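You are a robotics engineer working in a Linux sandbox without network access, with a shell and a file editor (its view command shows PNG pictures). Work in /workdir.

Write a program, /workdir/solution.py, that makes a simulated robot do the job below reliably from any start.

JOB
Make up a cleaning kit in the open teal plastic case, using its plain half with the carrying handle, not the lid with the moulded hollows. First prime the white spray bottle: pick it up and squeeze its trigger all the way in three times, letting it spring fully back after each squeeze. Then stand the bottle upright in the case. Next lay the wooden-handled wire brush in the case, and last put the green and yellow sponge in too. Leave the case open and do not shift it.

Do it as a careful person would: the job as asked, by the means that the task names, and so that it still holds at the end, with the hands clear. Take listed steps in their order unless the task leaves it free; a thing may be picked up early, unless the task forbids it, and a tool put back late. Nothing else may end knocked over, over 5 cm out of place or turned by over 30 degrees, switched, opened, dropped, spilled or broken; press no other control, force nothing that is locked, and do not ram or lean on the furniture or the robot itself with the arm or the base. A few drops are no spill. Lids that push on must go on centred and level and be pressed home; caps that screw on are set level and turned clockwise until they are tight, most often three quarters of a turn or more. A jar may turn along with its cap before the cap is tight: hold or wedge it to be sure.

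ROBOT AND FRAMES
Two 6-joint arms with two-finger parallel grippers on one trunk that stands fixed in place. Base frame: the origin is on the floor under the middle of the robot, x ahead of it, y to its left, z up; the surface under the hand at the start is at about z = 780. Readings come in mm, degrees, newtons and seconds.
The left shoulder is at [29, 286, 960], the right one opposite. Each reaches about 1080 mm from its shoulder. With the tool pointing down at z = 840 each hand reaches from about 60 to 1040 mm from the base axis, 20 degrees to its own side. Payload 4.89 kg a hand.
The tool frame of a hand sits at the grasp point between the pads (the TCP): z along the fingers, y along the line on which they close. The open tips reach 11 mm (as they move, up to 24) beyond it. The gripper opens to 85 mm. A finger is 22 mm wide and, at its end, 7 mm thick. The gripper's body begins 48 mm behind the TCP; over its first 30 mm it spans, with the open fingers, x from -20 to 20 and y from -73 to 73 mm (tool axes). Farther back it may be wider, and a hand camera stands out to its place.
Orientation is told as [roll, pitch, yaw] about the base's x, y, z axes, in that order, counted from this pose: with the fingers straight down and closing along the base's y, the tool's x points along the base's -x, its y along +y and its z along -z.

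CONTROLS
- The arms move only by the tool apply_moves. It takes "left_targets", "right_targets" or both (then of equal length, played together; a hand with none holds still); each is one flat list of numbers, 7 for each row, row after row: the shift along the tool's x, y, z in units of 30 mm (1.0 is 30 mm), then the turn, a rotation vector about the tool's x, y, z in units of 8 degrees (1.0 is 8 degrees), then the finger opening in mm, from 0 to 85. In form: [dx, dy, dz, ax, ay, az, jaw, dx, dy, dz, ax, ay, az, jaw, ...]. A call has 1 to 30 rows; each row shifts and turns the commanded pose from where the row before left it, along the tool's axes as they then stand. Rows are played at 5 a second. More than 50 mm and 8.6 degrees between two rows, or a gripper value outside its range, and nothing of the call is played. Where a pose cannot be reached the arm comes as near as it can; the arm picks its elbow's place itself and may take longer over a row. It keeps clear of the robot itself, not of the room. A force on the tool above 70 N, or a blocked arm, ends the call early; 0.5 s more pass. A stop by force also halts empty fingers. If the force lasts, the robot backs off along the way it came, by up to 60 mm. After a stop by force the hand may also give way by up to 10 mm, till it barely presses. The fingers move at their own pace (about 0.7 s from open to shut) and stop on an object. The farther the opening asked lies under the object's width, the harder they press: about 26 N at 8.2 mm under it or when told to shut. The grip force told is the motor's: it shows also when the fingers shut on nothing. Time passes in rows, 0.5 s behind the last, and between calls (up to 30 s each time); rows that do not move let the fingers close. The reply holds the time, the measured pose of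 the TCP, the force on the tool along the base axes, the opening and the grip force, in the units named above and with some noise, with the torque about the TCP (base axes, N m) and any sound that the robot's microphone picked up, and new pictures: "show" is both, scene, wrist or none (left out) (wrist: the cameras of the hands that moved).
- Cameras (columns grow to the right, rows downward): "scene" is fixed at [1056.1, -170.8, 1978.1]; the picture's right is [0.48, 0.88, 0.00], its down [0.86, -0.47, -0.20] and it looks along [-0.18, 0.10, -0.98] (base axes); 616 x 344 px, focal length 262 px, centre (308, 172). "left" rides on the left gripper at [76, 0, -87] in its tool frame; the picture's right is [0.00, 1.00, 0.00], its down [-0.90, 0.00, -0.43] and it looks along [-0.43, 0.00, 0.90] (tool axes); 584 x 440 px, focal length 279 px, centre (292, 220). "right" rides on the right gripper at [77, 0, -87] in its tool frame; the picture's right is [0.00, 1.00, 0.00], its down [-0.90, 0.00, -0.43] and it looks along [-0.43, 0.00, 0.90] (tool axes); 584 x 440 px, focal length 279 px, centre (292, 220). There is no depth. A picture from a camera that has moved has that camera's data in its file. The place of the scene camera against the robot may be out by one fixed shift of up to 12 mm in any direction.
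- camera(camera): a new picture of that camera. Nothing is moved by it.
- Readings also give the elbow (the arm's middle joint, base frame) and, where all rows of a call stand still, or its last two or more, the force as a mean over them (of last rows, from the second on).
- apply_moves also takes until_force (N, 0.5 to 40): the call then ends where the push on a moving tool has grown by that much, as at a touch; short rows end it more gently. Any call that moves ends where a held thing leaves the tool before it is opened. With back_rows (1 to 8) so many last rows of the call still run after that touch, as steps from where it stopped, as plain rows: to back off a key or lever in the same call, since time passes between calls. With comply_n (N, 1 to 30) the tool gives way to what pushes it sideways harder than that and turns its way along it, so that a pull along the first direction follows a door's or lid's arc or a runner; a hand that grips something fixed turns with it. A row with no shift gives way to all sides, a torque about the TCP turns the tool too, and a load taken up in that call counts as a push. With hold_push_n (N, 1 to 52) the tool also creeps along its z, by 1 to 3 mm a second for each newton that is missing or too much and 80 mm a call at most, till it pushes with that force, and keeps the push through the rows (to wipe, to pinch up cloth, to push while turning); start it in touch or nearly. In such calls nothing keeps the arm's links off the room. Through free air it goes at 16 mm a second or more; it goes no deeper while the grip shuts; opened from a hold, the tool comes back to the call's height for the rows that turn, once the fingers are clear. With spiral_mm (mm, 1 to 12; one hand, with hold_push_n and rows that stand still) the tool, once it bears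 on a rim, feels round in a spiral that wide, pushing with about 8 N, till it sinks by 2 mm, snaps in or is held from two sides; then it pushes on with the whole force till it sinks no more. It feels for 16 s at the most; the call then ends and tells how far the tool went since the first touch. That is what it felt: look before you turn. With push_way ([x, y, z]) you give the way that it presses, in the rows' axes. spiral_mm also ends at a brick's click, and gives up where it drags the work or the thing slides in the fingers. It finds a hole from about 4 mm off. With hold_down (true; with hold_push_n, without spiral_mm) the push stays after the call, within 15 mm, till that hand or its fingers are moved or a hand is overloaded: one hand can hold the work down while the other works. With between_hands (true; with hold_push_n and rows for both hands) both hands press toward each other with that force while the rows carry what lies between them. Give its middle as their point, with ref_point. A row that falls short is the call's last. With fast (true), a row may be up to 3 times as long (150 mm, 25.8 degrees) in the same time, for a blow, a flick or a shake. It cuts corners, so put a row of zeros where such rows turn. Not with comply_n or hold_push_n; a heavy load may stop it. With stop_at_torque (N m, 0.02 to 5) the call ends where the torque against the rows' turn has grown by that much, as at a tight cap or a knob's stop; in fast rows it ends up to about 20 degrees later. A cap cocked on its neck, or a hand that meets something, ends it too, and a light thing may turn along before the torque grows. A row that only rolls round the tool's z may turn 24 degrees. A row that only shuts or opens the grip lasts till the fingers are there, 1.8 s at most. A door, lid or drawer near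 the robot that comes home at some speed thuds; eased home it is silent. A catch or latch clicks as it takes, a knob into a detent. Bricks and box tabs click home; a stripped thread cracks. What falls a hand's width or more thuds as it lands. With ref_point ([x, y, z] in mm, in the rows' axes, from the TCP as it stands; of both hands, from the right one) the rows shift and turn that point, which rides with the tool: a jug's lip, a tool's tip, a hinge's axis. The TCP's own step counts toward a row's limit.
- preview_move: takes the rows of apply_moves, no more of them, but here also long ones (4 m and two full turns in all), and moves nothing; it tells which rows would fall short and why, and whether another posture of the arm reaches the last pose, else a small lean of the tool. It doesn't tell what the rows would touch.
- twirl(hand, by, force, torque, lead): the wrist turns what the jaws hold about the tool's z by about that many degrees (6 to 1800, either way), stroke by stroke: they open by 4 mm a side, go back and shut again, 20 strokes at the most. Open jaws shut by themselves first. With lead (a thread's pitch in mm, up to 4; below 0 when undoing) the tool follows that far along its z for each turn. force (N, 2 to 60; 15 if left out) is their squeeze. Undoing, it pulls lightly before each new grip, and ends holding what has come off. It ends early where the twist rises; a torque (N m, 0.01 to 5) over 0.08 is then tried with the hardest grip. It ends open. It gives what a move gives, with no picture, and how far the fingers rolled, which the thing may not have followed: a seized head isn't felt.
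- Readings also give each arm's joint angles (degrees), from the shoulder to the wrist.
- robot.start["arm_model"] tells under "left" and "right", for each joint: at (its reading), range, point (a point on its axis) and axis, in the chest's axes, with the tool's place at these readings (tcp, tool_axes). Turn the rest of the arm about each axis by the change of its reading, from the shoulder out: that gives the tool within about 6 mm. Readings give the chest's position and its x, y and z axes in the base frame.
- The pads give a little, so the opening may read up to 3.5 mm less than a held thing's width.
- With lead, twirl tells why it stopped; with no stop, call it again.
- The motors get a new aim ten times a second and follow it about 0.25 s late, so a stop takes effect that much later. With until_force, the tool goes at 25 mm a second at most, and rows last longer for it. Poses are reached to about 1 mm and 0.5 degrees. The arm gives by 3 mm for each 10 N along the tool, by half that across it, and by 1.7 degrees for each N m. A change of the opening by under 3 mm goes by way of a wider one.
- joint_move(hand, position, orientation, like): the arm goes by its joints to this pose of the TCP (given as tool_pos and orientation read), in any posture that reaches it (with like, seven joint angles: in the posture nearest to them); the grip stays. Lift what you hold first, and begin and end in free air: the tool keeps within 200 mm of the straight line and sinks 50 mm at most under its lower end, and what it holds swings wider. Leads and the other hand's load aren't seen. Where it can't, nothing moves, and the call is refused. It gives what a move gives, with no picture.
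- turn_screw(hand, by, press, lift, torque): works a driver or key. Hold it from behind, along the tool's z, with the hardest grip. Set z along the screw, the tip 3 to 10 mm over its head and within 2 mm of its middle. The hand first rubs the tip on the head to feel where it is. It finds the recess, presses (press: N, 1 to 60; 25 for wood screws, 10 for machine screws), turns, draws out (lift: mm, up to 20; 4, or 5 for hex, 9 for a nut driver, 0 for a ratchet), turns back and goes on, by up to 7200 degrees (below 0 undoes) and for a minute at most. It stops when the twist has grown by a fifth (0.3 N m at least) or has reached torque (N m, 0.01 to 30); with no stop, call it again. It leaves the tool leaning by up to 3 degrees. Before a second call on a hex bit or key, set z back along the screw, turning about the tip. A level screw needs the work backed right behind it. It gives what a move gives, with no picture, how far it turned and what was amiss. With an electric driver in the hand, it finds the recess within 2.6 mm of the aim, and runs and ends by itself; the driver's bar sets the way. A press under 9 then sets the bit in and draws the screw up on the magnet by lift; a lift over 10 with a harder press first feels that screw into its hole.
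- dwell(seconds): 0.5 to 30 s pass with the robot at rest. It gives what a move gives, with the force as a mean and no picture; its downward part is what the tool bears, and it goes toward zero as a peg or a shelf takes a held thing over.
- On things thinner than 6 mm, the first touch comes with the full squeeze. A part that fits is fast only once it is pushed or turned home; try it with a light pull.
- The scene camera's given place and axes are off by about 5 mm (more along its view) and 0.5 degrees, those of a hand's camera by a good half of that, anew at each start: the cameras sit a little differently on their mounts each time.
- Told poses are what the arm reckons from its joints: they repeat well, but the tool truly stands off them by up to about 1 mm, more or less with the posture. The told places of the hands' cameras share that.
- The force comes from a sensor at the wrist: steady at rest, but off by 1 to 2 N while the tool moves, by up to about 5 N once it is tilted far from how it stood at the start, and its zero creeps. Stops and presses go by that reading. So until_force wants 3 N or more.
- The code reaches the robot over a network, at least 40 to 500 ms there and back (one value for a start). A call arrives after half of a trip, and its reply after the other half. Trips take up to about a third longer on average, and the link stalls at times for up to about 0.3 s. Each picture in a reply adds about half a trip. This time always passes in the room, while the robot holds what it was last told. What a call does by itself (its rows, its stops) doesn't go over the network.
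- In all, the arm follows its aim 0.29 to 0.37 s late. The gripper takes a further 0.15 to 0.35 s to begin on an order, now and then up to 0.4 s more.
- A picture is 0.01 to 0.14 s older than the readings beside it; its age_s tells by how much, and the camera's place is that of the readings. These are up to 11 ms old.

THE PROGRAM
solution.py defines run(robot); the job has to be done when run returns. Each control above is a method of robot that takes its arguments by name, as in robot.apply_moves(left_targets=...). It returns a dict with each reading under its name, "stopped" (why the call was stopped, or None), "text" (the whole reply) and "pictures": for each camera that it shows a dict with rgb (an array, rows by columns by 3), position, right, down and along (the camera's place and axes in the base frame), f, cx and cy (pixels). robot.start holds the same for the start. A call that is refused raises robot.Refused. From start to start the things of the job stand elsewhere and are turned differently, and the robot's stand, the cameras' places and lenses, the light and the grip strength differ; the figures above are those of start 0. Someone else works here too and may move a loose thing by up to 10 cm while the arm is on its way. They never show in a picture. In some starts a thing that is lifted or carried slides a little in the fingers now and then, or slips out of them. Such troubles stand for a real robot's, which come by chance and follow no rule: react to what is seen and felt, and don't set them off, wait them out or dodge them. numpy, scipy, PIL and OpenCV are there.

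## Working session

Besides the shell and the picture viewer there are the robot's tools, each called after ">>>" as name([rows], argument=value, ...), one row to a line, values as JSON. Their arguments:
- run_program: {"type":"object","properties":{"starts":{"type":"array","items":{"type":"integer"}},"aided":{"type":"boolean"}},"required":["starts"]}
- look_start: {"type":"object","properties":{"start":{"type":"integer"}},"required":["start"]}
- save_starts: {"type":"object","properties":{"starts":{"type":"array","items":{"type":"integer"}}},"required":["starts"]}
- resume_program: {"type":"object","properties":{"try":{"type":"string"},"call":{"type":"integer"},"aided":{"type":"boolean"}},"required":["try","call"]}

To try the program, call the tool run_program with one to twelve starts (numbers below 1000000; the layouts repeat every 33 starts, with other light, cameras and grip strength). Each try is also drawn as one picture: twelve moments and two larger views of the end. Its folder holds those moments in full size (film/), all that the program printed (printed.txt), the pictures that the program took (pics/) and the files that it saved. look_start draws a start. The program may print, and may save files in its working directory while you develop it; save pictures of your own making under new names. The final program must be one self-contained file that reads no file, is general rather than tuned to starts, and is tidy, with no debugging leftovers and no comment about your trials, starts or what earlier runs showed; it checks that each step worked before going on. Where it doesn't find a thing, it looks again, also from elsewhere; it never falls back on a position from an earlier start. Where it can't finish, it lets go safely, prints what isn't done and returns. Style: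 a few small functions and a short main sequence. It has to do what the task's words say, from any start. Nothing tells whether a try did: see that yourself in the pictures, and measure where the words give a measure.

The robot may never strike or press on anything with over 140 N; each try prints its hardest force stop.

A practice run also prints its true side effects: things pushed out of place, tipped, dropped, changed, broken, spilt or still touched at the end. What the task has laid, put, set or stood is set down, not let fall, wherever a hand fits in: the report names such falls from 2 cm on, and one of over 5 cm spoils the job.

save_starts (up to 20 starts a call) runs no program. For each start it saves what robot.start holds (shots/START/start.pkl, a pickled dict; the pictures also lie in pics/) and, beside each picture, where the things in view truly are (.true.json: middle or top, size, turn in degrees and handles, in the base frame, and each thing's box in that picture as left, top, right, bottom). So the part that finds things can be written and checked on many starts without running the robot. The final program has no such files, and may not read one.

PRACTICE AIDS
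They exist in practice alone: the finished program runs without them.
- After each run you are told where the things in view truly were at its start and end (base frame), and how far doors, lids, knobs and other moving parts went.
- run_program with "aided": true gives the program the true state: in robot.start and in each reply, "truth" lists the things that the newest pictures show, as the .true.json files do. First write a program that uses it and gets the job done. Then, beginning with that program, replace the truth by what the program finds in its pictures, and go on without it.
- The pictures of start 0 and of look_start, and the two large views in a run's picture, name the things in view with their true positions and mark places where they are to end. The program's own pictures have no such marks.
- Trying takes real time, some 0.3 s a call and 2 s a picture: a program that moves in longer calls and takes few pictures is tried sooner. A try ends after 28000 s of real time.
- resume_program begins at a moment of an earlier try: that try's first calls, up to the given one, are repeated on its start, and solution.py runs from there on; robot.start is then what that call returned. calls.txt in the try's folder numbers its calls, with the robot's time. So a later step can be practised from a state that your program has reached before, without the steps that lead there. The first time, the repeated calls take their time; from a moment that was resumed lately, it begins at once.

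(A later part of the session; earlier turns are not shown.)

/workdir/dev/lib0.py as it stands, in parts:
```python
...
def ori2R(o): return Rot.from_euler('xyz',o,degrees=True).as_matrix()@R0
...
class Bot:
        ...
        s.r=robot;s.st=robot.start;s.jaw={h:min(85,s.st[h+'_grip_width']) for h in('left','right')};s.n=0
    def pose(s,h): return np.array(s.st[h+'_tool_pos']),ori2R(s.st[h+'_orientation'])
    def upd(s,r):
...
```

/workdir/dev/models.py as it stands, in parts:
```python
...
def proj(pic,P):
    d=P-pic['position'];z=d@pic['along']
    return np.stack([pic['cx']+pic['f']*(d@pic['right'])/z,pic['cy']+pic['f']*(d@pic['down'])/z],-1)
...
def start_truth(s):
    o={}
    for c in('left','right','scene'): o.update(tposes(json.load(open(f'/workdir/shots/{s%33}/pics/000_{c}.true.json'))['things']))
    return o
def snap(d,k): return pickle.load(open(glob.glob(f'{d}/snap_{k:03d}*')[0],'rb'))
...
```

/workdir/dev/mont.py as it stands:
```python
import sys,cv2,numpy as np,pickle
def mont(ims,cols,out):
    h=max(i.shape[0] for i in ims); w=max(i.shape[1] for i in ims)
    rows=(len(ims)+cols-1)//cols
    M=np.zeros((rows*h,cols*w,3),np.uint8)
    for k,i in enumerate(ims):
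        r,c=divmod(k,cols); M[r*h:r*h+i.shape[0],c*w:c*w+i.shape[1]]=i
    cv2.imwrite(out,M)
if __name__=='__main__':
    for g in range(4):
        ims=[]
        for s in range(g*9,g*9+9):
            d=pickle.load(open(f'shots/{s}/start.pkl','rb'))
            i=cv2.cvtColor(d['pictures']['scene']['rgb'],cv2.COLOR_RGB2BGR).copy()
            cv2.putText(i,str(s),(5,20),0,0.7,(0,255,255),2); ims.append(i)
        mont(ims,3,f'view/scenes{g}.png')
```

View /workdir/view/a.png

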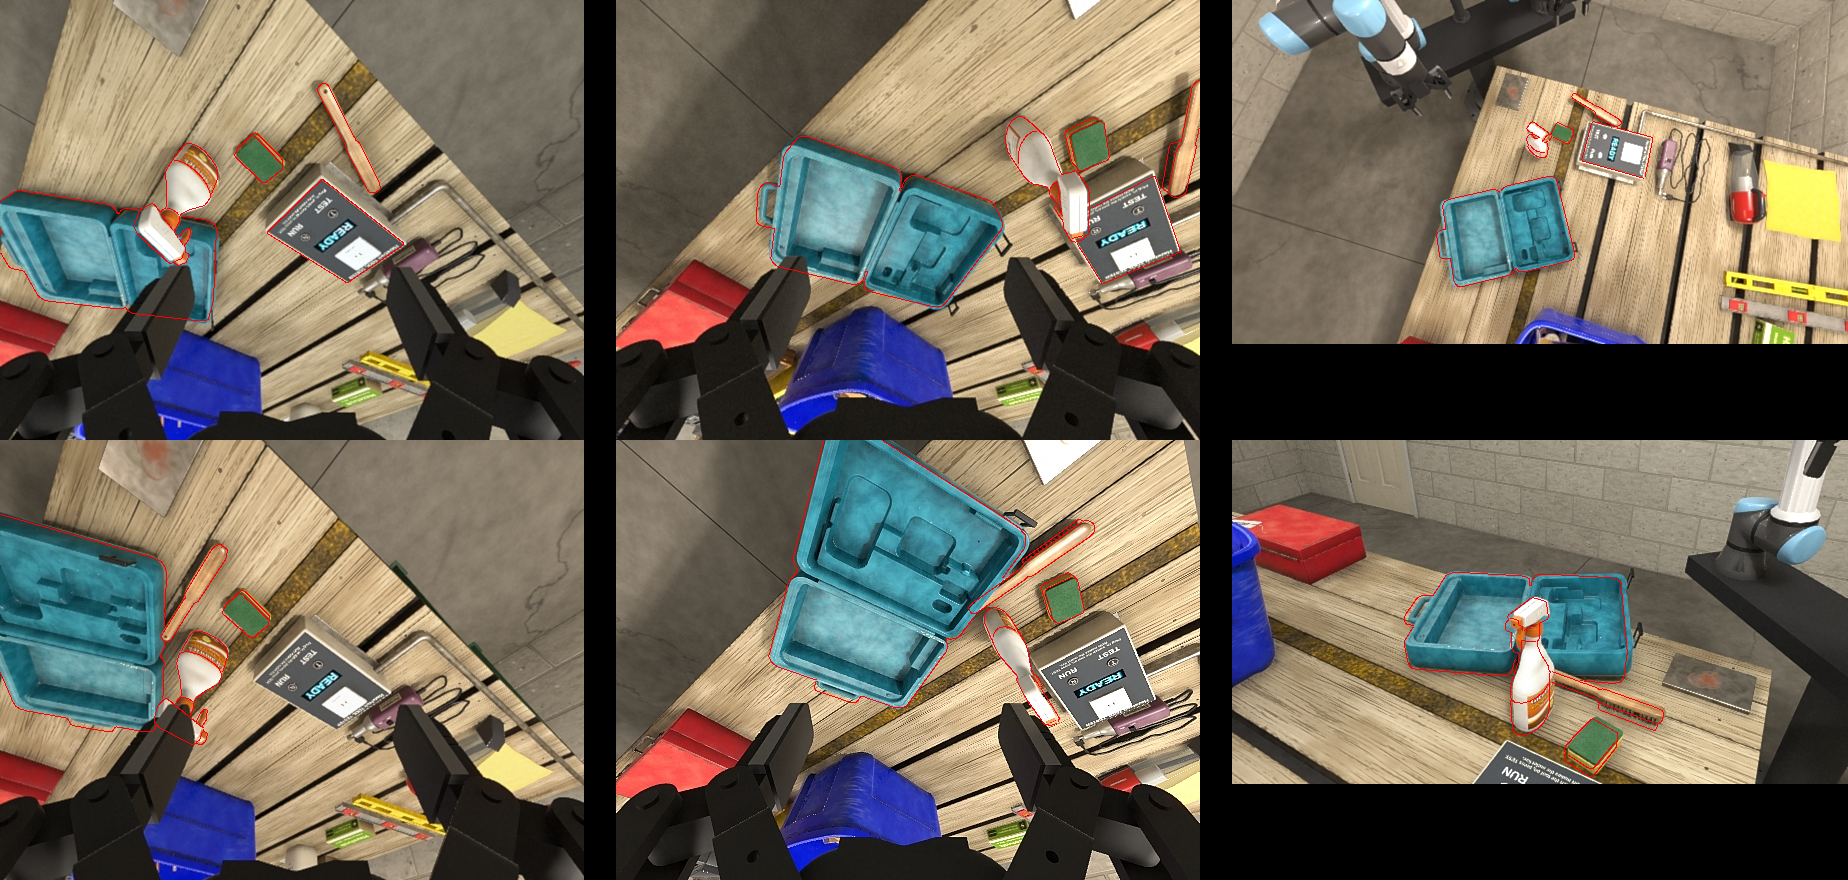

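```bash
cd /workdir; mkdir -p src; cat > src/a_head.py <<'E'
"""Prime the spray bottle, then pack bottle, wire brush and sponge into the teal case.

Things are found by fitting coloured shape models to the pictures. The right hand packs the
case; what it cannot take suitably where it stands is first set down at a free spot of the
bench. The left hand squeezes the trigger while the right hand holds the bottle.

Units are mm and degrees. A thing's pose is a 4 x 4 matrix. A hand's pose is (x, y, z, heading,
tilt): the fingers close along a level line and lean from straight down towards the heading.
"""
from itertools import product

import cv2
import numpy as np
from scipy.spatial.transform import Rotation

BENCH = 780.0
SIDE = {"left": 1, "right": -1}


# ---------------------------------------------------------------- geometry

def frame(position=(0, 0, 0), yaw=0.0, pitch=0.0, roll=0.0):
    """Pose matrix, or a stack of them."""
    position = np.asarray(position, float)
    angles = np.stack(np.broadcast_arrays(roll, pitch, yaw, position[..., 0])[:3], -1)
    pose = np.zeros(angles.shape[:-1] + (4, 4))
    turns = Rotation.from_euler("xyz", angles.reshape(-1, 3), degrees=True).as_matrix()
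    pose[..., :3, :3] = turns.reshape(angles.shape + (3,))
    pose[..., :3, 3], pose[..., 3, 3] = position, 1
    return pose


def apply(pose, points):
    return np.asarray(points) @ np.swapaxes(pose[..., :3, :3], -1, -2) + pose[..., None, :3, 3]


def heading(vector):
    return np.degrees(np.arctan2(vector[..., 1], vector[..., 0]))


def wrap(angle):
    return (angle + 180) % 360 - 180


def grid(*axes):
    return np.stack(np.meshgrid(*axes, indexing="ij"), -1).reshape(-1, len(axes)).astype(float)


E
cat > src/b_shapes.py <<'E'
# ---------------------------------------------------------------- shapes of the things

def block(x0, x1, y0, y1, z0, z1, radius=0):
    """Corners of an upright box with rounded vertical edges."""
    angle = np.radians(np.arange(4)[:, None] * 90 + [0, 30, 60, 90])
    x = np.c_[[x1 - radius, x0 + radius, x0 + radius, x1 - radius]] + radius * np.cos(angle)
    y = np.c_[[y1 - radius, y1 - radius, y0 + radius, y0 + radius]] + radius * np.sin(angle)
    return np.unique([(u, v, z) for u, v in zip(x.flat, y.flat) for z in (z0, z1)], axis=0)


def rings(*levels):
    """Points of a body made of level ellipses (height, half length, half width)."""
    angle = np.radians(np.arange(0, 360, 22.5))
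    return np.array([(a * np.cos(t), b * np.sin(t), z) for z, a, b in levels for t in angle])


def slab(half_width, *outline):
    return np.array([(x, y, z) for x, z in outline for y in (-half_width, half_width)], float)


# What each thing looks like: convex parts (colour, corners); the first part is the easiest to spot.
# The bottle's x is its nozzle, the brush's x its head; the case's origin is under its hinge.
LOOKS = {
    "bottle": [("white", rings((88, 53, 29), (105, 51, 27), (150, 26, 19))),
               ("label", rings((0, 52, 28), (88, 53, 29))),
               ("white", rings((150, 26, 19), (178, 14, 14))),
               ("white", rings((178, 13.5, 13.5), (205, 13.5, 13.5))),
               ("orange", rings((205, 16.5, 16.5), (225, 16.5, 16.5))),
               ("orange", rings((225, 11, 11), (238, 11, 11))),
               ("orange", slab(6, (32, 246), (41, 246), (47, 219), (38, 219))),
               ("orange", slab(6, (47, 219), (38, 219), (38, 199), (44, 199))),
               ("white", slab(12, (-42, 228), (-35, 261), (-25, 267), (45, 270), (45, 248), (-36, 225))),
               ("orange", block(45, 58, -8, 8, 250, 266))],
    "brush": [("beech", block(-3, 133, -14, 14, 25, 35, 12)),
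              ("beech", block(-133, 0, -10, 10, 28, 36, 9)),
              ("dark", block(8, 126, -10, 10, 2, 20))],
    "sponge": [("green", block(-45, 45, -30, 30, 24, 32, 6)),
               ("yellow", block(-45, 45, -30, 30, 0, 24, 6))],
    "case": [("teal", block(-178, 178, -249, -5, 8, 70, 25)),
             ("teal", block(-178, 178, 5, 249, 12, 80, 25)),
             ("teal", block(-58, 58, -295, -281, 45, 60, 6)),
             ("pale teal", block(-100, 100, -165, -65, 40, 40)),
             ("deep teal", block(-100, 100, 65, 165, 50, 50))],
    "tester": [("slate", block(-140, 140, -95, 95, 70, 72))],
}


E
cat > src/c_see.py <<'E'
# ---------------------------------------------------------------- seeing

# Ranges of log(red / green), log(green / blue) and brightness, all relative to the bench's wood.
COLOURS = {
    "wood": ((-.06, .05), (-.09, .14), (.45, 2)),
    "teal": ((-9, -.25), (-.55, -.12), (.15, 2)),
    "pale teal": ((-.72, -.2), (-.55, -.12), (.15, 2)),
    "deep teal": ((-9, -.72), (-.55, -.12), (.15, 2)),
    "green": ((-1, -.25), (0, .5), (.2, 1.1)),
    "yellow": ((-.2, .2), (.25, 2), (.3, 2)),
    "orange": ((.25, 1), (.05, 2), (.3, 2)),
    "beech": ((.05, .25), (-.1, .35), (.55, 2)),
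    "white": ((-.2, .04), (-.35, -.09), (.65, 2)),
    "slate": ((-.25, -.08), (-.36, -.16), (.3, .8)),
    "dark": ((-.2, .2), (-.15, .4), (0, .55)),
}


class View:
    """A picture as evidence: for each colour 1 where it shows, below 0 where not, 0 where hidden."""

    def __init__(self, picture, wood=None):
        self.position = np.array(picture["position"], float)
        self.axes = np.array([picture["right"], picture["down"], picture["along"]])
        self.focal, self.centre = picture["f"], np.array([picture["cx"], picture["cy"]]) - .5
        rgb = cv2.GaussianBlur(picture["rgb"].astype(np.float32), (0, 0), .8) + 3
        tone = np.dstack([np.log(rgb[..., :2] / rgb[..., 1:]), rgb.max(2)])
        woody = cv2.inRange(tone, (.03, .15, 110), (.25, .5, 250)) > 0
        self.wood = np.median(tone[woody], 0) if wood is None else wood
        tone = (tone - [*self.wood[:2], 0]) / [1, 1, self.wood[2]]
        shows = {name: cv2.inRange(tone, *zip(*ranges)) > 0 for name, ranges in COLOURS.items()}
        shows["label"] = shows["white"] | shows["orange"] | shows["yellow"]
        against = np.where(shows["wood"], -1, -.4)
        self.evidence = {name: np.where(mask, 1, against).astype(np.float32) for name, mask in shows.items()}
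        self.open = np.ones(rgb.shape[:2], np.uint8)

    def project(self, points):
        """Pixels and depths of points."""
        local = (points - self.position) @ self.axes.T
        return self.centre + self.focal * local[..., :2] / np.maximum(local[..., 2:], 1), local[..., 2]

    def hide(self, balls):
        """Ignore what lies behind these balls (x, y, z, radius)."""
        for pixel, depth, radius in zip(*self.project(balls[:, :3]), balls[:, 3]):
            if depth > 1.5 * radius:
                cv2.circle(self.open, np.int32(pixel).tolist(), int(self.focal * radius / depth), 0, -1)

    def sample(self, colour, points):
        """The evidence for a colour at these points of the room."""
        pixel, depth = self.project(points)
        last = np.array(self.open.shape[::-1]) - 1
        inside = (depth > 20) & ((pixel >= 0) & (pixel <= last)).all(-1)
        column, row = np.moveaxis(np.clip(pixel + .5, 0, last).astype(int), -1, 0)
        return self.evidence[colour][row, column] * self.open[row, column] * inside

    def match(self, parts, pose):
        """Draw the parts at this pose; give the summed evidence under them and their visible area."""
        drawn = []
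        for colour, corners in parts:
            pixel, depth = self.project(apply(pose, corners))
            if depth.min() > 15:
                drawn.append((np.ptp(corners[:, 2]) == 0, -depth.mean(), colour, pixel))
        if not drawn:
            return 0.0, 0.0
        pixels = np.vstack([part[3] for part in drawn])
        low, high = np.clip([pixels.min(0), pixels.max(0) + 2], 0, self.open.shape[::-1]).astype(int)
        if (high <= low).any():
            return 0.0, 0.0
        window = np.s_[low[1]:high[1], low[0]:high[0]]
        colours = list({part[2] for part in drawn})
        canvas = np.zeros_like(self.open[window])
        for _, _, colour, pixel in sorted(drawn, key=lambda part: part[:2]):
            outline = cv2.convexHull(np.int32(16 * (pixel - low) + .5))
            cv2.fillConvexPoly(canvas, outline, colours.index(colour) + 1, shift=4)
        canvas *= self.open[window]
        total = sum(self.evidence[colour][window][canvas == k + 1].sum() for k, colour in enumerate(colours))
        return float(total), float(np.count_nonzero(canvas))


ON_BENCH = np.array([[1, 0, 0, 0, 0, 0], [0, 1, 0, 0, 0, 0], [0, 0, 0, 0, 0, 1]])


def refine(parts, pose, views, freedom=ON_BENCH, steps=(8, 4, 2, 1)):
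    """Nudge a pose while the pictures agree better. Gives the pose, its evidence and its area.

    Each row of `freedom` is a shift along and a turn about the thing's own axes."""
    def rate(trial):
        return np.sum([view.match(parts, trial) for view in views], 0)

    corners = np.vstack([part[1] for part in parts])
    middle = (corners.min(0) + corners.max(0)) / 2
    degrees_per_mm = 2 * np.degrees(1 / np.ptp(corners, axis=0).max())
    ways = [np.array(mix) @ freedom for mix in product((0, 1, -1), repeat=len(freedom))
            if 0 < np.count_nonzero(mix) <= 2]
    best = rate(pose)
    for step in steps:
        nudges = [frame(middle + step * way[:3], *(step * degrees_per_mm * way[:2:-1])) @ frame(-middle)
                  for way in ways]
        for _ in range(20):
            before = best[0]
            for nudge in nudges:
                rating = rate(pose @ nudge)
                if rating[0] > best[0]:
                    pose, best = pose @ nudge, rating
            if best[0] == before:
                break
    return pose, *best


def search(parts, views, rest, spots):
    """The best fit of a thing lying as `rest` says, at any of these spots and turned any way."""
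    probes = [(colour, apply(rest, .3 * corners.mean(0) + .7 * corners[::1 + len(corners) // 7]))
              for colour, corners in parts]
    middle = probes[0][1].mean(0)
    shown = np.max([view.sample(parts[0][0], spots + [0, 0, middle[2]]) for view in views], 0) > 0
    poses = frame(spots[shown][:, None], np.arange(0, 360, 10)).reshape(-1, 4, 4) @ frame(-middle * [1, 1, 0])
    votes = sum(view.sample(colour, apply(poses, points)).sum(-1) for view in views for colour, points in probes)
    fits = [(None, -np.inf, 0)]
    for _ in range(3 if len(poses) else 0):
        seed = poses[votes.argmax()]
        fits += [refine(parts, seed @ frame(yaw=turn) @ rest, views, steps=(12, 6, 3)) for turn in (0, 180)]
        votes[np.linalg.norm(poses[:, :3] - seed[:3], axis=1) @ [60, 0, 0, 1] < 50] = -np.inf
    return max(fits, key=lambda fit: fit[1])


E
cat > dev/t_see.py <<'E'
import sys,time,pickle
sys.path.insert(0,'/workdir/dev')
import models as mm
exec(''.join(open(f'/workdir/src/{f}.py').read() for f in('a_head','b_shapes','c_see')))
def tmat(n,p):
    F=frame(p[:3],p[3])
    return F@frame([0,127,0]) if n=='case' else F
def fingermask(v,pic):
    d=(cv2.GaussianBlur(pic['rgb'].max(2),(0,0),1)<45).astype(np.uint8);d[:250]=0
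    v.open[cv2.dilate(d,np.ones((9,9)))>0]=0
if __name__=='__main__':
  for s in range(12):
    T=mm.start_truth(s);pics=[mm.snap(f'runs/005_start{s}',k)['pic'] for k in(1,2,3)]
    vs=[View(p) for p in pics]
    for v,p in zip(vs[:2],pics):fingermask(v,p)
    out=[]
    for n,parts in LOOKS.items():
        t=time.time();st=25 if n in('case','tester') else 10
        P,sc,a=search(parts,vs,np.eye(4),grid(np.arange(350,1350,st),np.arange(-750,700,st),[BENCH]))
        P,sc,a=refine(parts,P,vs[:2],steps=(2,1))
        if n in T:
            E=np.linalg.inv(tmat(n,T[n]))@P;y=heading(E[:3,0])
            if n in('sponge','tester'): y=wrap(2*y)/2
            out.append(f'{n} {E[0,3]:.0f},{E[1,3]:.0f},{y:.0f} q{sc/a:.2f} {time.time()-t:.1f}s')
    print(s,' | '.join(out))
E
python3 dev/t_see.py
```

```text
0 bottle 3,0,1 q0.66 3.6s | brush -3,-2,0 q0.79 0.7s | sponge -1,1,0 q0.91 0.4s | case 0,4,-2 q0.85 1.2s | tester -8,-1,0 q0.51 0.2s
1 bottle 4,3,-2 q0.68 3.0s | brush -4,-1,0 q0.71 0.5s | sponge 4,0,-1 q0.62 0.5s | case 4,7,-1 q0.95 1.0s | tester -5,0,0 q0.55 0.2s
2 bottle 1,-4,-0 q0.63 3.1s | brush 4,-518,-74 q0.24 0.5s | sponge -0,-2,-0 q0.91 0.4s | case 1,4,-1 q0.87 1.2s | tester -9,-2,-0 q0.55 0.3s
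3 bottle 0,-2,-0 q0.58 4.6s | brush -5,1,0 q0.43 0.5s | sponge -1,1,2 q0.83 0.3s | case -0,6,-0 q0.97 1.1s
4 bottle 572,-26,-96 q0.87 4.3s | brush 42,89,-99 q0.01 0.6s | sponge 8,-6,0 q0.38 0.5s | case 7,3,0 q0.86 1.3s
5 bottle -3,4,-4 q0.56 3.5s | brush 3,-1,-0 q0.35 0.7s | sponge 4,-3,-0 q0.91 0.4s | case 5,9,-0 q0.84 1.2s | tester -4,-4,-0 q0.50 0.2s
6 bottle -1,1,-2 q0.66 2.7s | brush -9,-1,1 q0.94 0.5s | sponge 2,0,-0 q0.94 0.3s | case 3,5,-1 q0.82 1.0s | tester -1,-0,-0 q0.57 0.3s
7 bottle -4,-0,2 q0.60 4.2s | brush 0,4,-1 q0.60 0.7s | sponge 3,-1,1 q0.92 0.4s | case -2,7,-0 q0.94 1.3s | tester -5,-3,0 q0.56 0.2s
8 bottle -629,234,19 q0.86 4.8s | brush -8,3,1 q0.62 0.7s | sponge -1,-3,0 q0.92 0.4s | case -0,8,1 q0.90 1.4s | tester -7,-4,-0 q0.58 0.3s
9 bottle 2,3,-3 q0.25 3.5s | brush -1,2,0 q0.53 0.7s | sponge 1,1,2 q0.88 0.4s | case -1,8,1 q0.96 1.5s
10 bottle -400,319,-154 q0.15 3.5s | brush 2,2,0 q0.87 0.6s | sponge 5,5,-0 q0.57 0.3s | case 7,9,-2 q0.94 1.2s | tester -1,6,-0 q0.61 0.2s
11 bottle 3,0,-3 q0.48 3.0s | brush 1,0,0 q0.49 0.6s | sponge -3,-3,-0 q0.93 0.4s | case -1,10,-0 q0.88 1.3s | tester -12,-5,-0 q0.57 0.2s
```

```bash
cd /workdir; cat > dev/v3.py <<'E'
from t_see import *
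from mont import mont
PAL={'wood':(60,90,110),'teal':(160,160,0),'pale teal':(255,255,100),'green':(0,200,0),'yellow':(0,230,230),'orange':(0,110,255),'beech':(255,0,255),'white':(255,255,255),'slate':(140,80,80)}
def classes(v):
    im=np.zeros(v.open.shape+(3,),np.uint8)
    for n,c in PAL.items(): im[v.evidence[n]>0]=c
    im[v.open==0]//=3
    return im
if __name__=='__main__':
    ims=[]
    for s,k in((2,1),(4,1),(8,1),(10,1),(9,1),(10,2)):
        p=mm.snap(f'runs/005_start{s}',k)['pic'];v=View(p);print(s,k,v.wood)
        ims.append(np.vstack([p['rgb'][:330,:,::-1],classes(v)[:330]]))
    mont(ims,3,'view/a.png')
E
python3 dev/v3.py
```

```text
2 1 [7.8915253e-02 2.6060241e-01 1.7344077e+02]
4 1 [1.01117544e-01 2.07333565e-01 1.94293793e+02]
8 1 [1.3339719e-01 2.5359416e-01 1.7138751e+02]
10 1 [1.16616435e-01 2.30301708e-01 1.68065994e+02]
9 1 [1.3975321e-01 2.7392843e-01 1.6126500e+02]
10 2 [1.2741387e-01 2.3074296e-01 1.6537363e+02]
```

View /workdir/view/a.png

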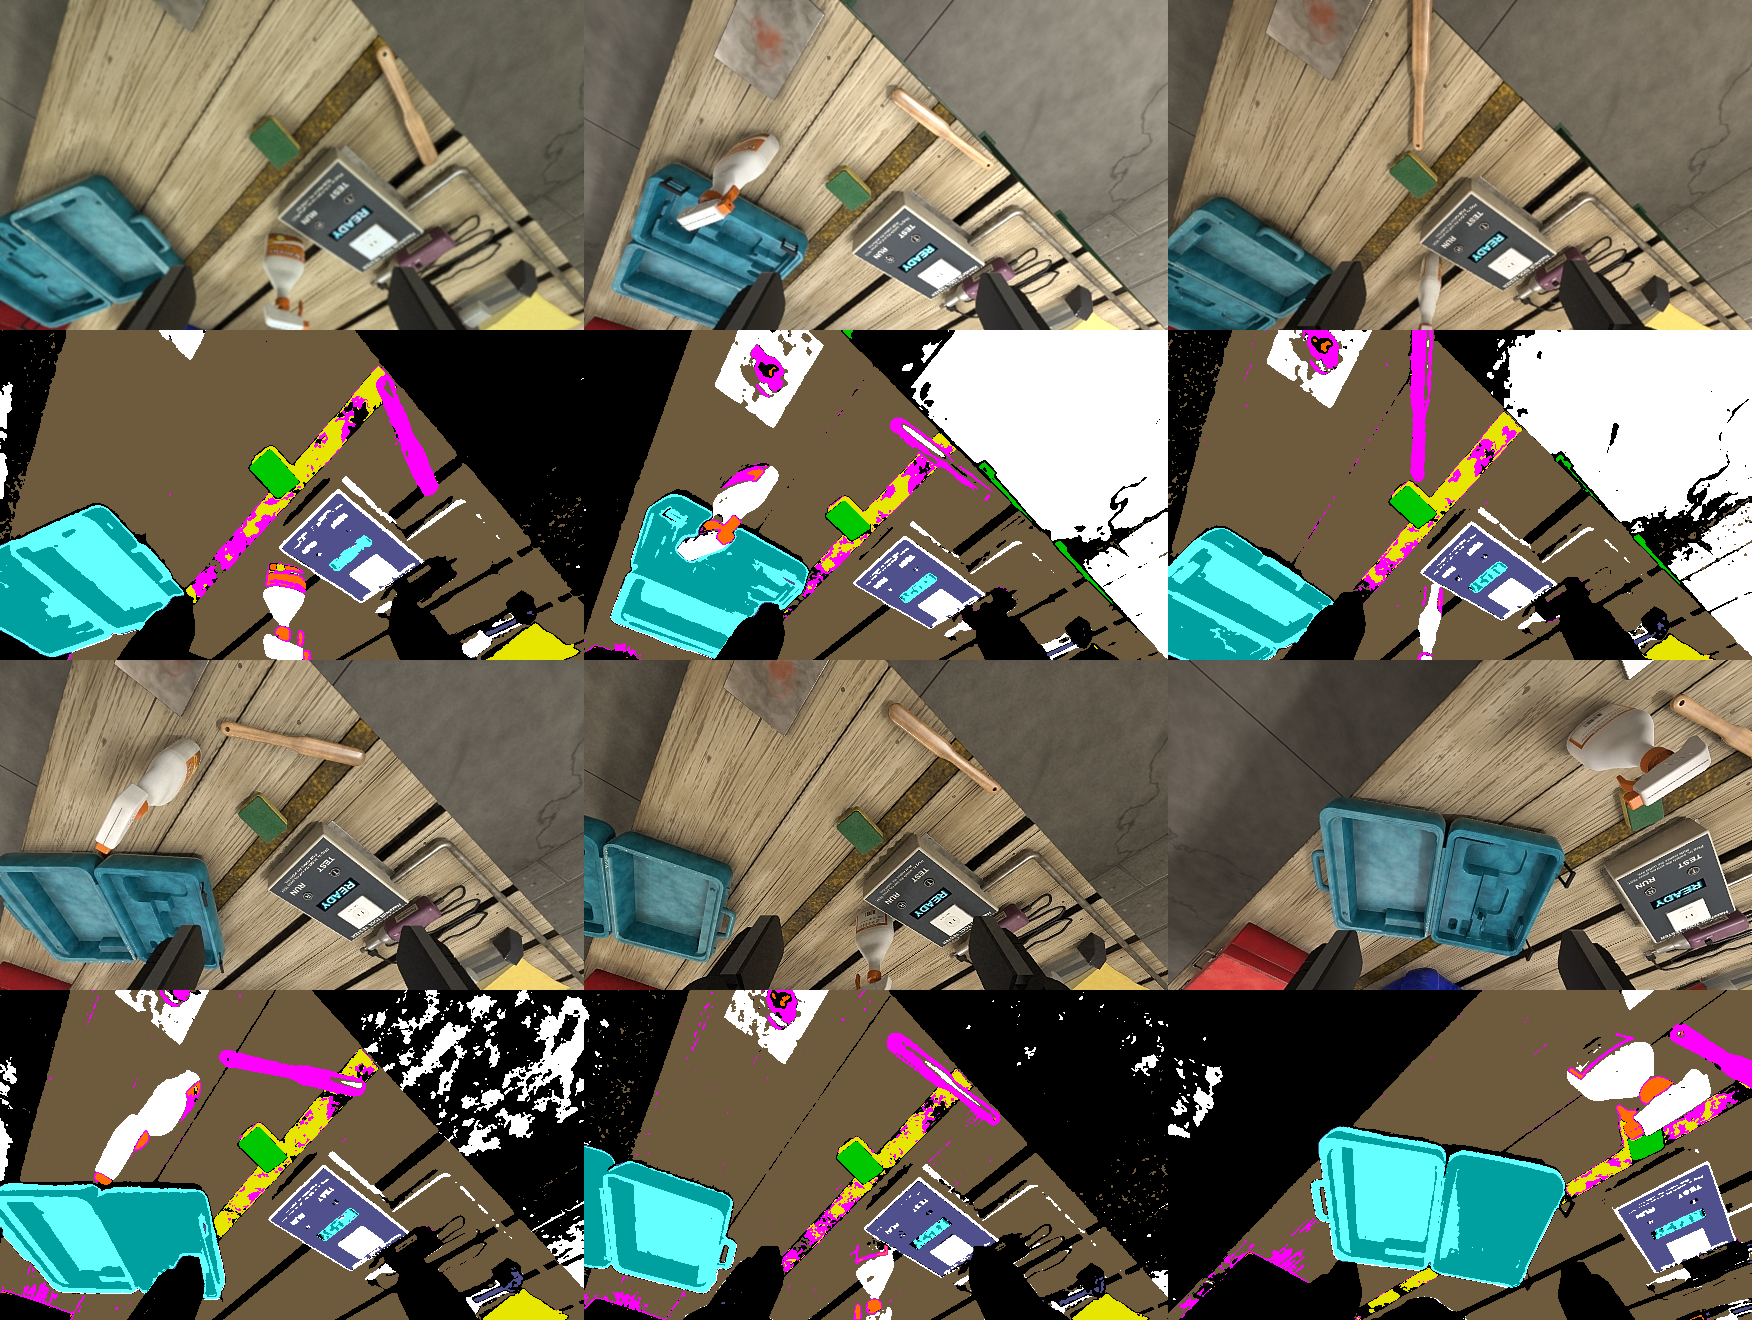

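```bash
cd /workdir; cat > dev/t_cal.py <<'E'
from t_see import *
from scipy.ndimage import map_coordinates
from lib0 import ori2R
from mont import mont
def calib(pic,tool,w=85.2,dbg=False):
    v=View(pic);g=cv2.GaussianBlur(pic['rgb'].max(2).astype(np.float32),(0,0),.7)
    h=w/2;t=np.linspace(0,1,8)[:,None]
    edges=[((-9,h,11),(9,h,11),(0,0,.9)),((11,h+1,11),(11,h+5,11),(0,0,.9)),((-11,h,9),(-11,h,-20),(0,-.6,0))]
    P=np.vstack([np.array(a)*(1-t)+np.array(b)*t for a,b,_ in edges]);N=np.repeat([e[2] for e in edges],8,0)
    P=np.vstack([P,P*[1,-1,1]]);N=np.vstack([N,N*[1,-1,1]])
    S=grid(*[np.arange(-8,8.1,.5)]*3)
    def val(Q): return map_coordinates(g,np.moveaxis(v.project(apply(tool,Q))[0],-1,0)[::-1],order=1)
    sc=np.clip(np.log((val(S[:,None]+P+N)+20)/(val(S[:,None]+P-N)+20)),-.2,.9).mean(1)
    k=sc.argmax()
    if dbg:
        im=cv2.resize(pic['rgb'][...,::-1],None,fx=3,fy=3,interpolation=cv2.INTER_CUBIC)
        for p in v.project(apply(tool,P+S[k]))[0]:cv2.circle(im,np.int32((p+.5)*3).tolist(),2,(0,0,255),-1)
        return im[700:1200,350:1400]
    return S[k],round(float(sc[k]),2)
def toolof(pic,st,h):
    # tool pose from the camera's pose and the start's mount
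    def cam(p): 
        F=np.eye(4);F[:3,:3]=np.array([p['right'],p['down'],p['along']]).T;F[:3,3]=p['position'];return F
    T=np.eye(4);T[:3,:3]=ori2R(st[h+'_orientation']);T[:3,3]=st[h+'_tool_pos']
    return cam(pic)@np.linalg.inv(cam(st['pictures'][h]))@T
if __name__=='__main__':
    ims=[]
    for s in range(12):
        st=pickle.load(open(f'shots/{s}/start.pkl','rb'));o=[]
        for k,h in((1,'left'),(2,'right')):
            for pic in(st['pictures'][h],mm.snap(f'runs/005_start{s}',k)['pic']):
                o+=calib(pic,toolof(pic,st,h))
            if s in(0,4):ims.append(calib(pic,toolof(pic,st,h),dbg=True))
        print(s,*o)
    mont(ims,2,'view/a.png')
E
python3 dev/t_cal.py
```

```text
0 [-0.5  0.  -3.5] 0.46 [-0.5  0.5 -0.5] 0.43 [ 4.5 -0.5  0.5] 0.39 [ 2.5  0.  -0.5] 0.39
1 [-2.   3.  -2.5] 0.42 [-3.   3.5 -0.5] 0.41 [-1.5  1.5  0.5] 0.43 [-2.   2.   1.5] 0.46
2 [-2.5 -0.5 -1. ] 0.42 [ 0.  -0.5  0. ] 0.31 [-1.5 -1.5 -3.5] 0.41 [-1.  -1.5 -2.5] 0.48
3 [ 3.   1.5 -7.5] 0.43 [ 2.5  1.5 -6.5] 0.45 [-2.  -1.   1.5] 0.41 [-3.5 -0.5  4. ] 0.53
4 [-5.5  2.5 -2.5] 0.5 [-3.5  1.5 -0.5] 0.43 [1.  3.5 2. ] 0.43 [ 1.5  3.5 -2.5] 0.53
5 [-4. -1.  1.] 0.42 [-2. -1. -2.] 0.38 [ 1. -2. -6.] 0.42 [-1.  -1.5 -3. ] 0.48
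6 [ 1.5  1.  -2. ] 0.48 [ 1.5  1.5 -2.5] 0.39 [ 1.5 -2.  -3. ] 0.41 [ 0.5 -1.  -2. ] 0.49
7 [-4.5  2.   1.5] 0.56 [-2.5  1.5  2.5] 0.4 [-1.5  2.   1. ] 0.4 [-3.   2.5  0. ] 0.37
8 [-0.5  1.   0. ] 0.53 [ 2.   1.5 -3.5] 0.39 [-0.5 -1.5 -3. ] 0.48 [-0.5 -1.5 -3. ] 0.46
9 [-0.5 -0.5  3. ] 0.55 [-0.5  0.   3. ] 0.44 [0.  1.5 1. ] 0.51 [-1.5  2.   0. ] 0.51
10 [-2.5  4.  -0.5] 0.57 [ 0.   3.5 -4.5] 0.44 [-0.5  0.  -6. ] 0.38 [-0.5  0.  -3.5] 0.51
11 [-2.   0.5  0. ] 0.5 [ 0.  1. -3.] 0.38 [-2.   0.5  5. ] 0.39 [-0.5  0.   2.5] 0.5
```

View /workdir/view/a.png

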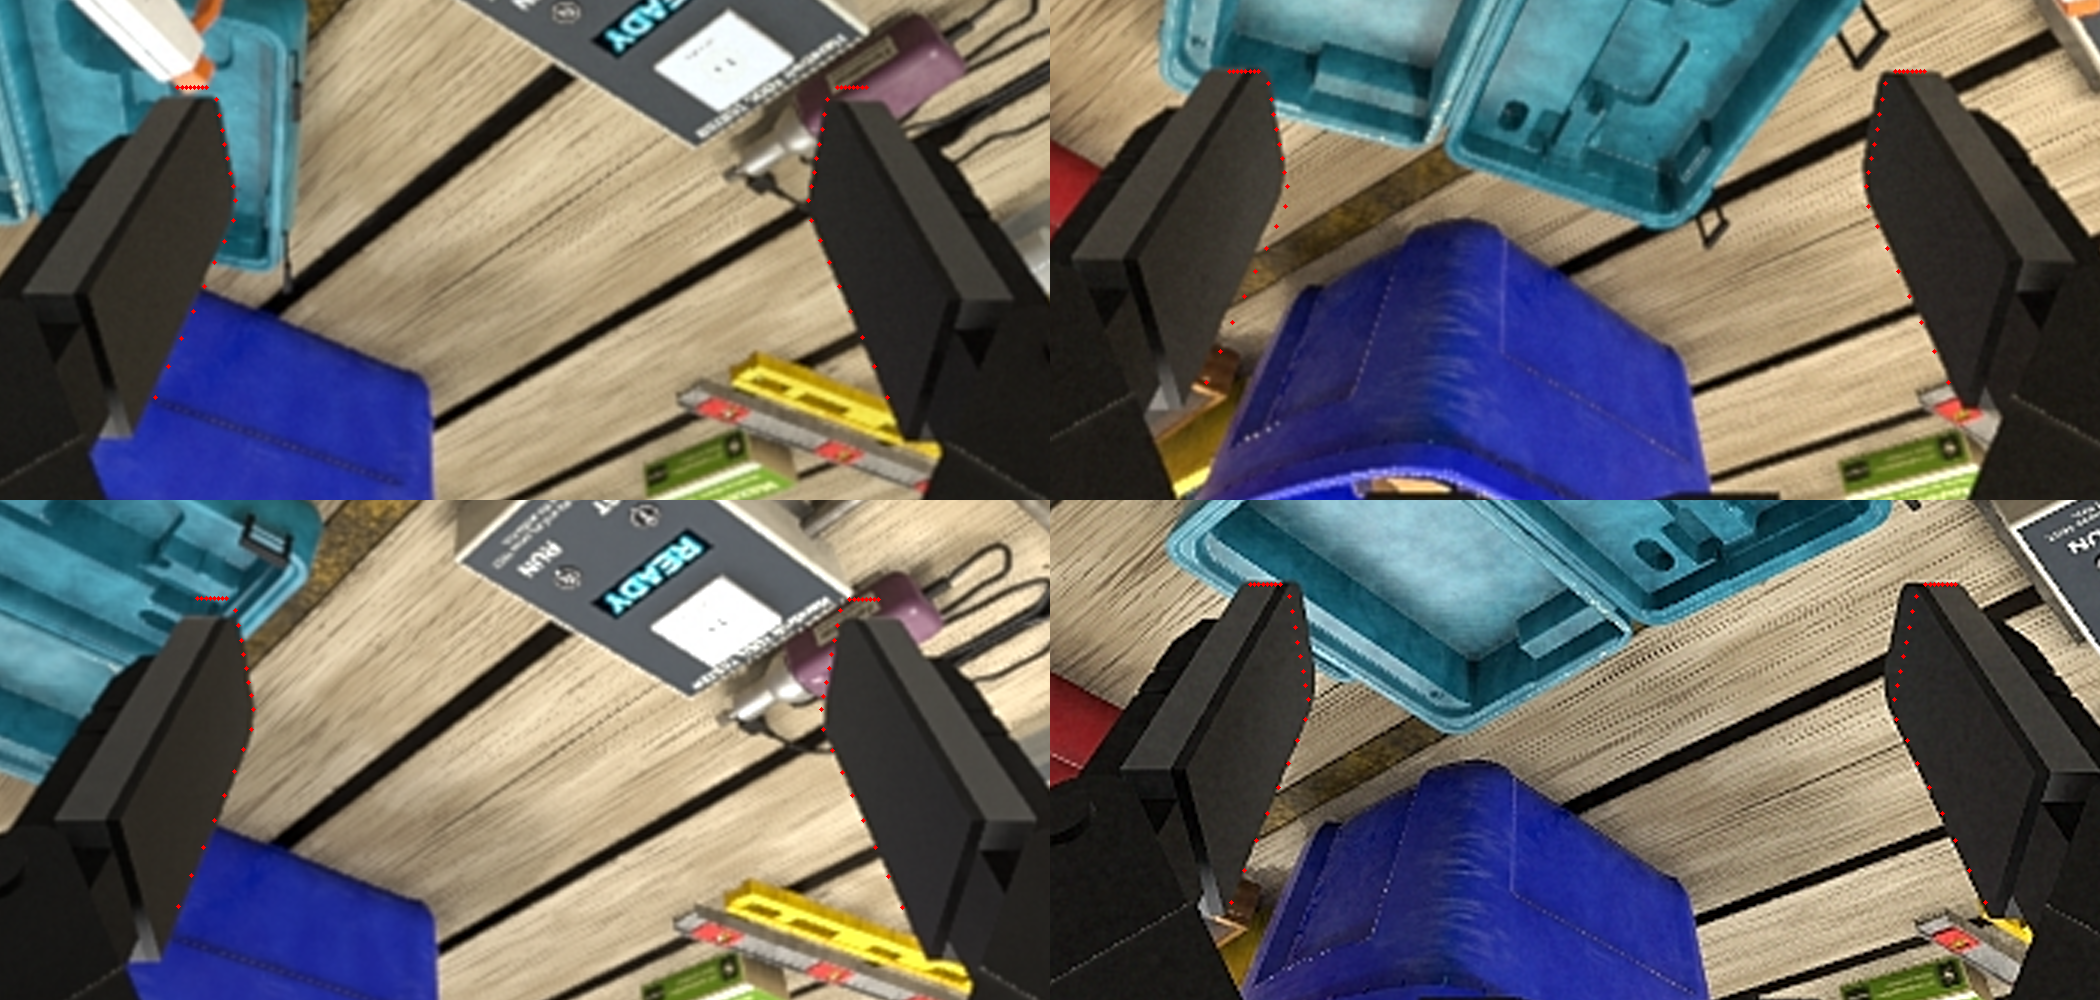

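```bash
cd /workdir; cat > dev/t_cal2.py <<'E'
from t_cal import *
from scipy.optimize import minimize
D=[]
for s in range(12):
    st=pickle.load(open(f'shots/{s}/start.pkl','rb'))
    for k,h in((1,'left'),(2,'right')):
        pics=(st['pictures'][h],mm.snap(f'runs/005_start{s}',k)['pic'])
        D.append([(View(p),np.log(cv2.GaussianBlur(p['rgb'].max(2).astype(np.float32),(0,0),.8)+20),toolof(p,st,h)) for p in pics])
def pts(a):
    xn,xf,zt,h,ho=a;t=np.linspace(0,1,8)[:,None]
    edges=[((xf+3,h,zt),(xn-3,h,zt),(0,-.7,0)),((xn,h+1,zt),(xn,h+5,zt),(0,0,1)),((xf,h,zt-3),(xf,h,-20),(0,-.7,0)),((xn,ho,zt-2),(xn,ho,zt-8),(0,.7,.3))]
    P=np.vstack([np.array(a)*(1-t)+np.array(b)*t for a,b,_ in edges]);N=np.repeat([e[2] for e in edges],8,0)
    return np.vstack([P,P*[1,-1,1]]),np.vstack([N,N*[1,-1,1]])
def score(d,a,S):
    P,N=pts(a);sc=0
    for v,g,tool in d:
        val=lambda Q:map_coordinates(g,np.moveaxis(v.project(apply(tool,Q))[0],-1,0)[::-1],order=1)
        sc=sc+np.clip(val(S[:,None]+P+N)-val(S[:,None]+P-N),-.2,.9).mean(1)
    return sc/len(d)
def best(d,a):
    S=grid(*[np.arange(-8,8.1,1)]*3);s=S[score(d,a,S).argmax()]
    S=s+grid(*[np.arange(-1.5,1.6,.25)]*3);sc=score(d,a,S);return S[sc.argmax()],sc.max()
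a=np.array([10,-10,10,42.6,49.])
for it in range(4):
    B=[best(d,a) for d in D];S=np.array([b[0] for b in B]);m=S.mean(0);print(a.round(2),'mean',m.round(2),'sd',S.std(0).round(2),np.mean([b[1] for b in B]).round(3))
    L=grid(*[np.arange(-1,1.1,.5)]*3)
    a=minimize(lambda a:-np.mean([score(d,a,s+L).max() for d,s in zip(D,S)]),a,method='Nelder-Mead',options={'maxfev':80,'initial_simplex':np.vstack([a,a+np.eye(5)*.7])}).x
    a[:2]+=m[0];a[2]+=m[2]
for i,d in enumerate(D):print(i//2,best(d,a)[0],best(d[:1],a)[0],best(d[1:],a)[0])
E
time python3 dev/t_cal2.py
```

```text
[ 10.  -10.   10.   42.6  49. ] mean [-0.67  0.62  0.78] sd [1.9  1.56 2.54] 0.523
[ 9.04 -9.8  10.18 42.02 50.08] mean [0.14 0.57 0.38] sd [1.89 1.55 2.38] 0.641
[ 9.21 -9.61 10.52 41.99 50.06] mean [ 0.04  0.57 -0.02] sd [1.87 1.55 2.42] 0.641
[ 9.29 -9.5  10.44 41.97 49.99] mean [-0.02  0.57  0.01] sd [1.88 1.55 2.4 ] 0.641
0 [-0.25  0.25 -0.75] [-0.25  0.25 -0.75] [ 0.    0.25 -0.75]
0 [ 4.25 -0.5   0.  ] [ 4.  -0.5  0. ] [ 4.25 -0.5   0.  ]
1 [-2.    3.25  0.5 ] [-2.    3.25  0.5 ] [-1.75  3.    0.5 ]
1 [-0.25  2.25  1.75] [-0.25  2.25  1.75] [0.   2.25 1.25]
2 [-0.75 -0.75 -0.75] [-0.75 -0.75 -0.75] [-0.75 -0.75 -0.75]
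2 [-1.75 -1.5  -3.25] [-1.75 -1.5  -3.25] [-1.75 -1.5  -3.25]
3 [ 2.75  1.5  -3.75] [ 2.75  1.5  -3.75] [ 2.75  1.5  -3.75]
3 [-1.5  -0.75  3.75] [-1.75 -0.75  4.  ] [-1.5  -1.    3.75]
4 [-4.    1.75 -1.5 ] [-3.75  1.75 -1.75] [-4.    1.75 -1.5 ]
4 [1.25 3.25 1.25] [1.25 3.5  1.25] [1.25 3.25 1.25]
5 [-2.25 -1.    1.  ] [-2.25 -1.    1.  ] [-2.   -1.    0.75]
5 [ 0.75 -2.   -2.5 ] [ 1.   -2.25 -3.  ] [ 0.75 -2.   -2.5 ]
6 [ 3.    0.5  -1.25] [ 3.25  0.5  -1.5 ] [ 3.25  0.5  -1.75]
6 [ 2.   -1.75 -1.25] [ 2.   -1.75 -1.  ] [ 2.   -1.75 -1.25]
7 [-2.5   1.25  1.75] [-2.75  1.25  2.25] [-2.5  1.5  1.5]
7 [-1.5   1.75  1.  ] [-1.5   1.75  1.  ] [-1.75  1.75  1.  ]
8 [ 1.75  1.25 -0.25] [ 1.75  1.25 -0.25] [ 2.    1.25 -0.5 ]
8 [ 1.   -0.75 -2.  ] [ 0.75 -0.75 -1.75] [ 1.   -0.75 -2.  ]
9 [0.25 0.25 5.  ] [0.25 0.25 5.25] [0.5  0.25 4.5 ]
9 [0.25 1.5  0.25] [0.  1.5 0.5] [0.25 1.5  0.5 ]
10 [-0.25  3.5  -0.75] [-0.5  3.5 -0.5] [-0.25  3.5  -1.  ]
10 [ 0.   -0.25 -3.75] [ 0.   -0.25 -4.  ] [ 0.   -0.25 -3.5 ]
11 [ 0.    0.75 -0.25] [ 0.    0.75 -0.25] [ 0.    0.75 -0.25]
11 [-0.5   0.    5.75] [-0.5   0.    5.75] [-0.25  0.25  5.25]
real	0m58.672s
user	0m54.432s
sys	0m4.375s
```

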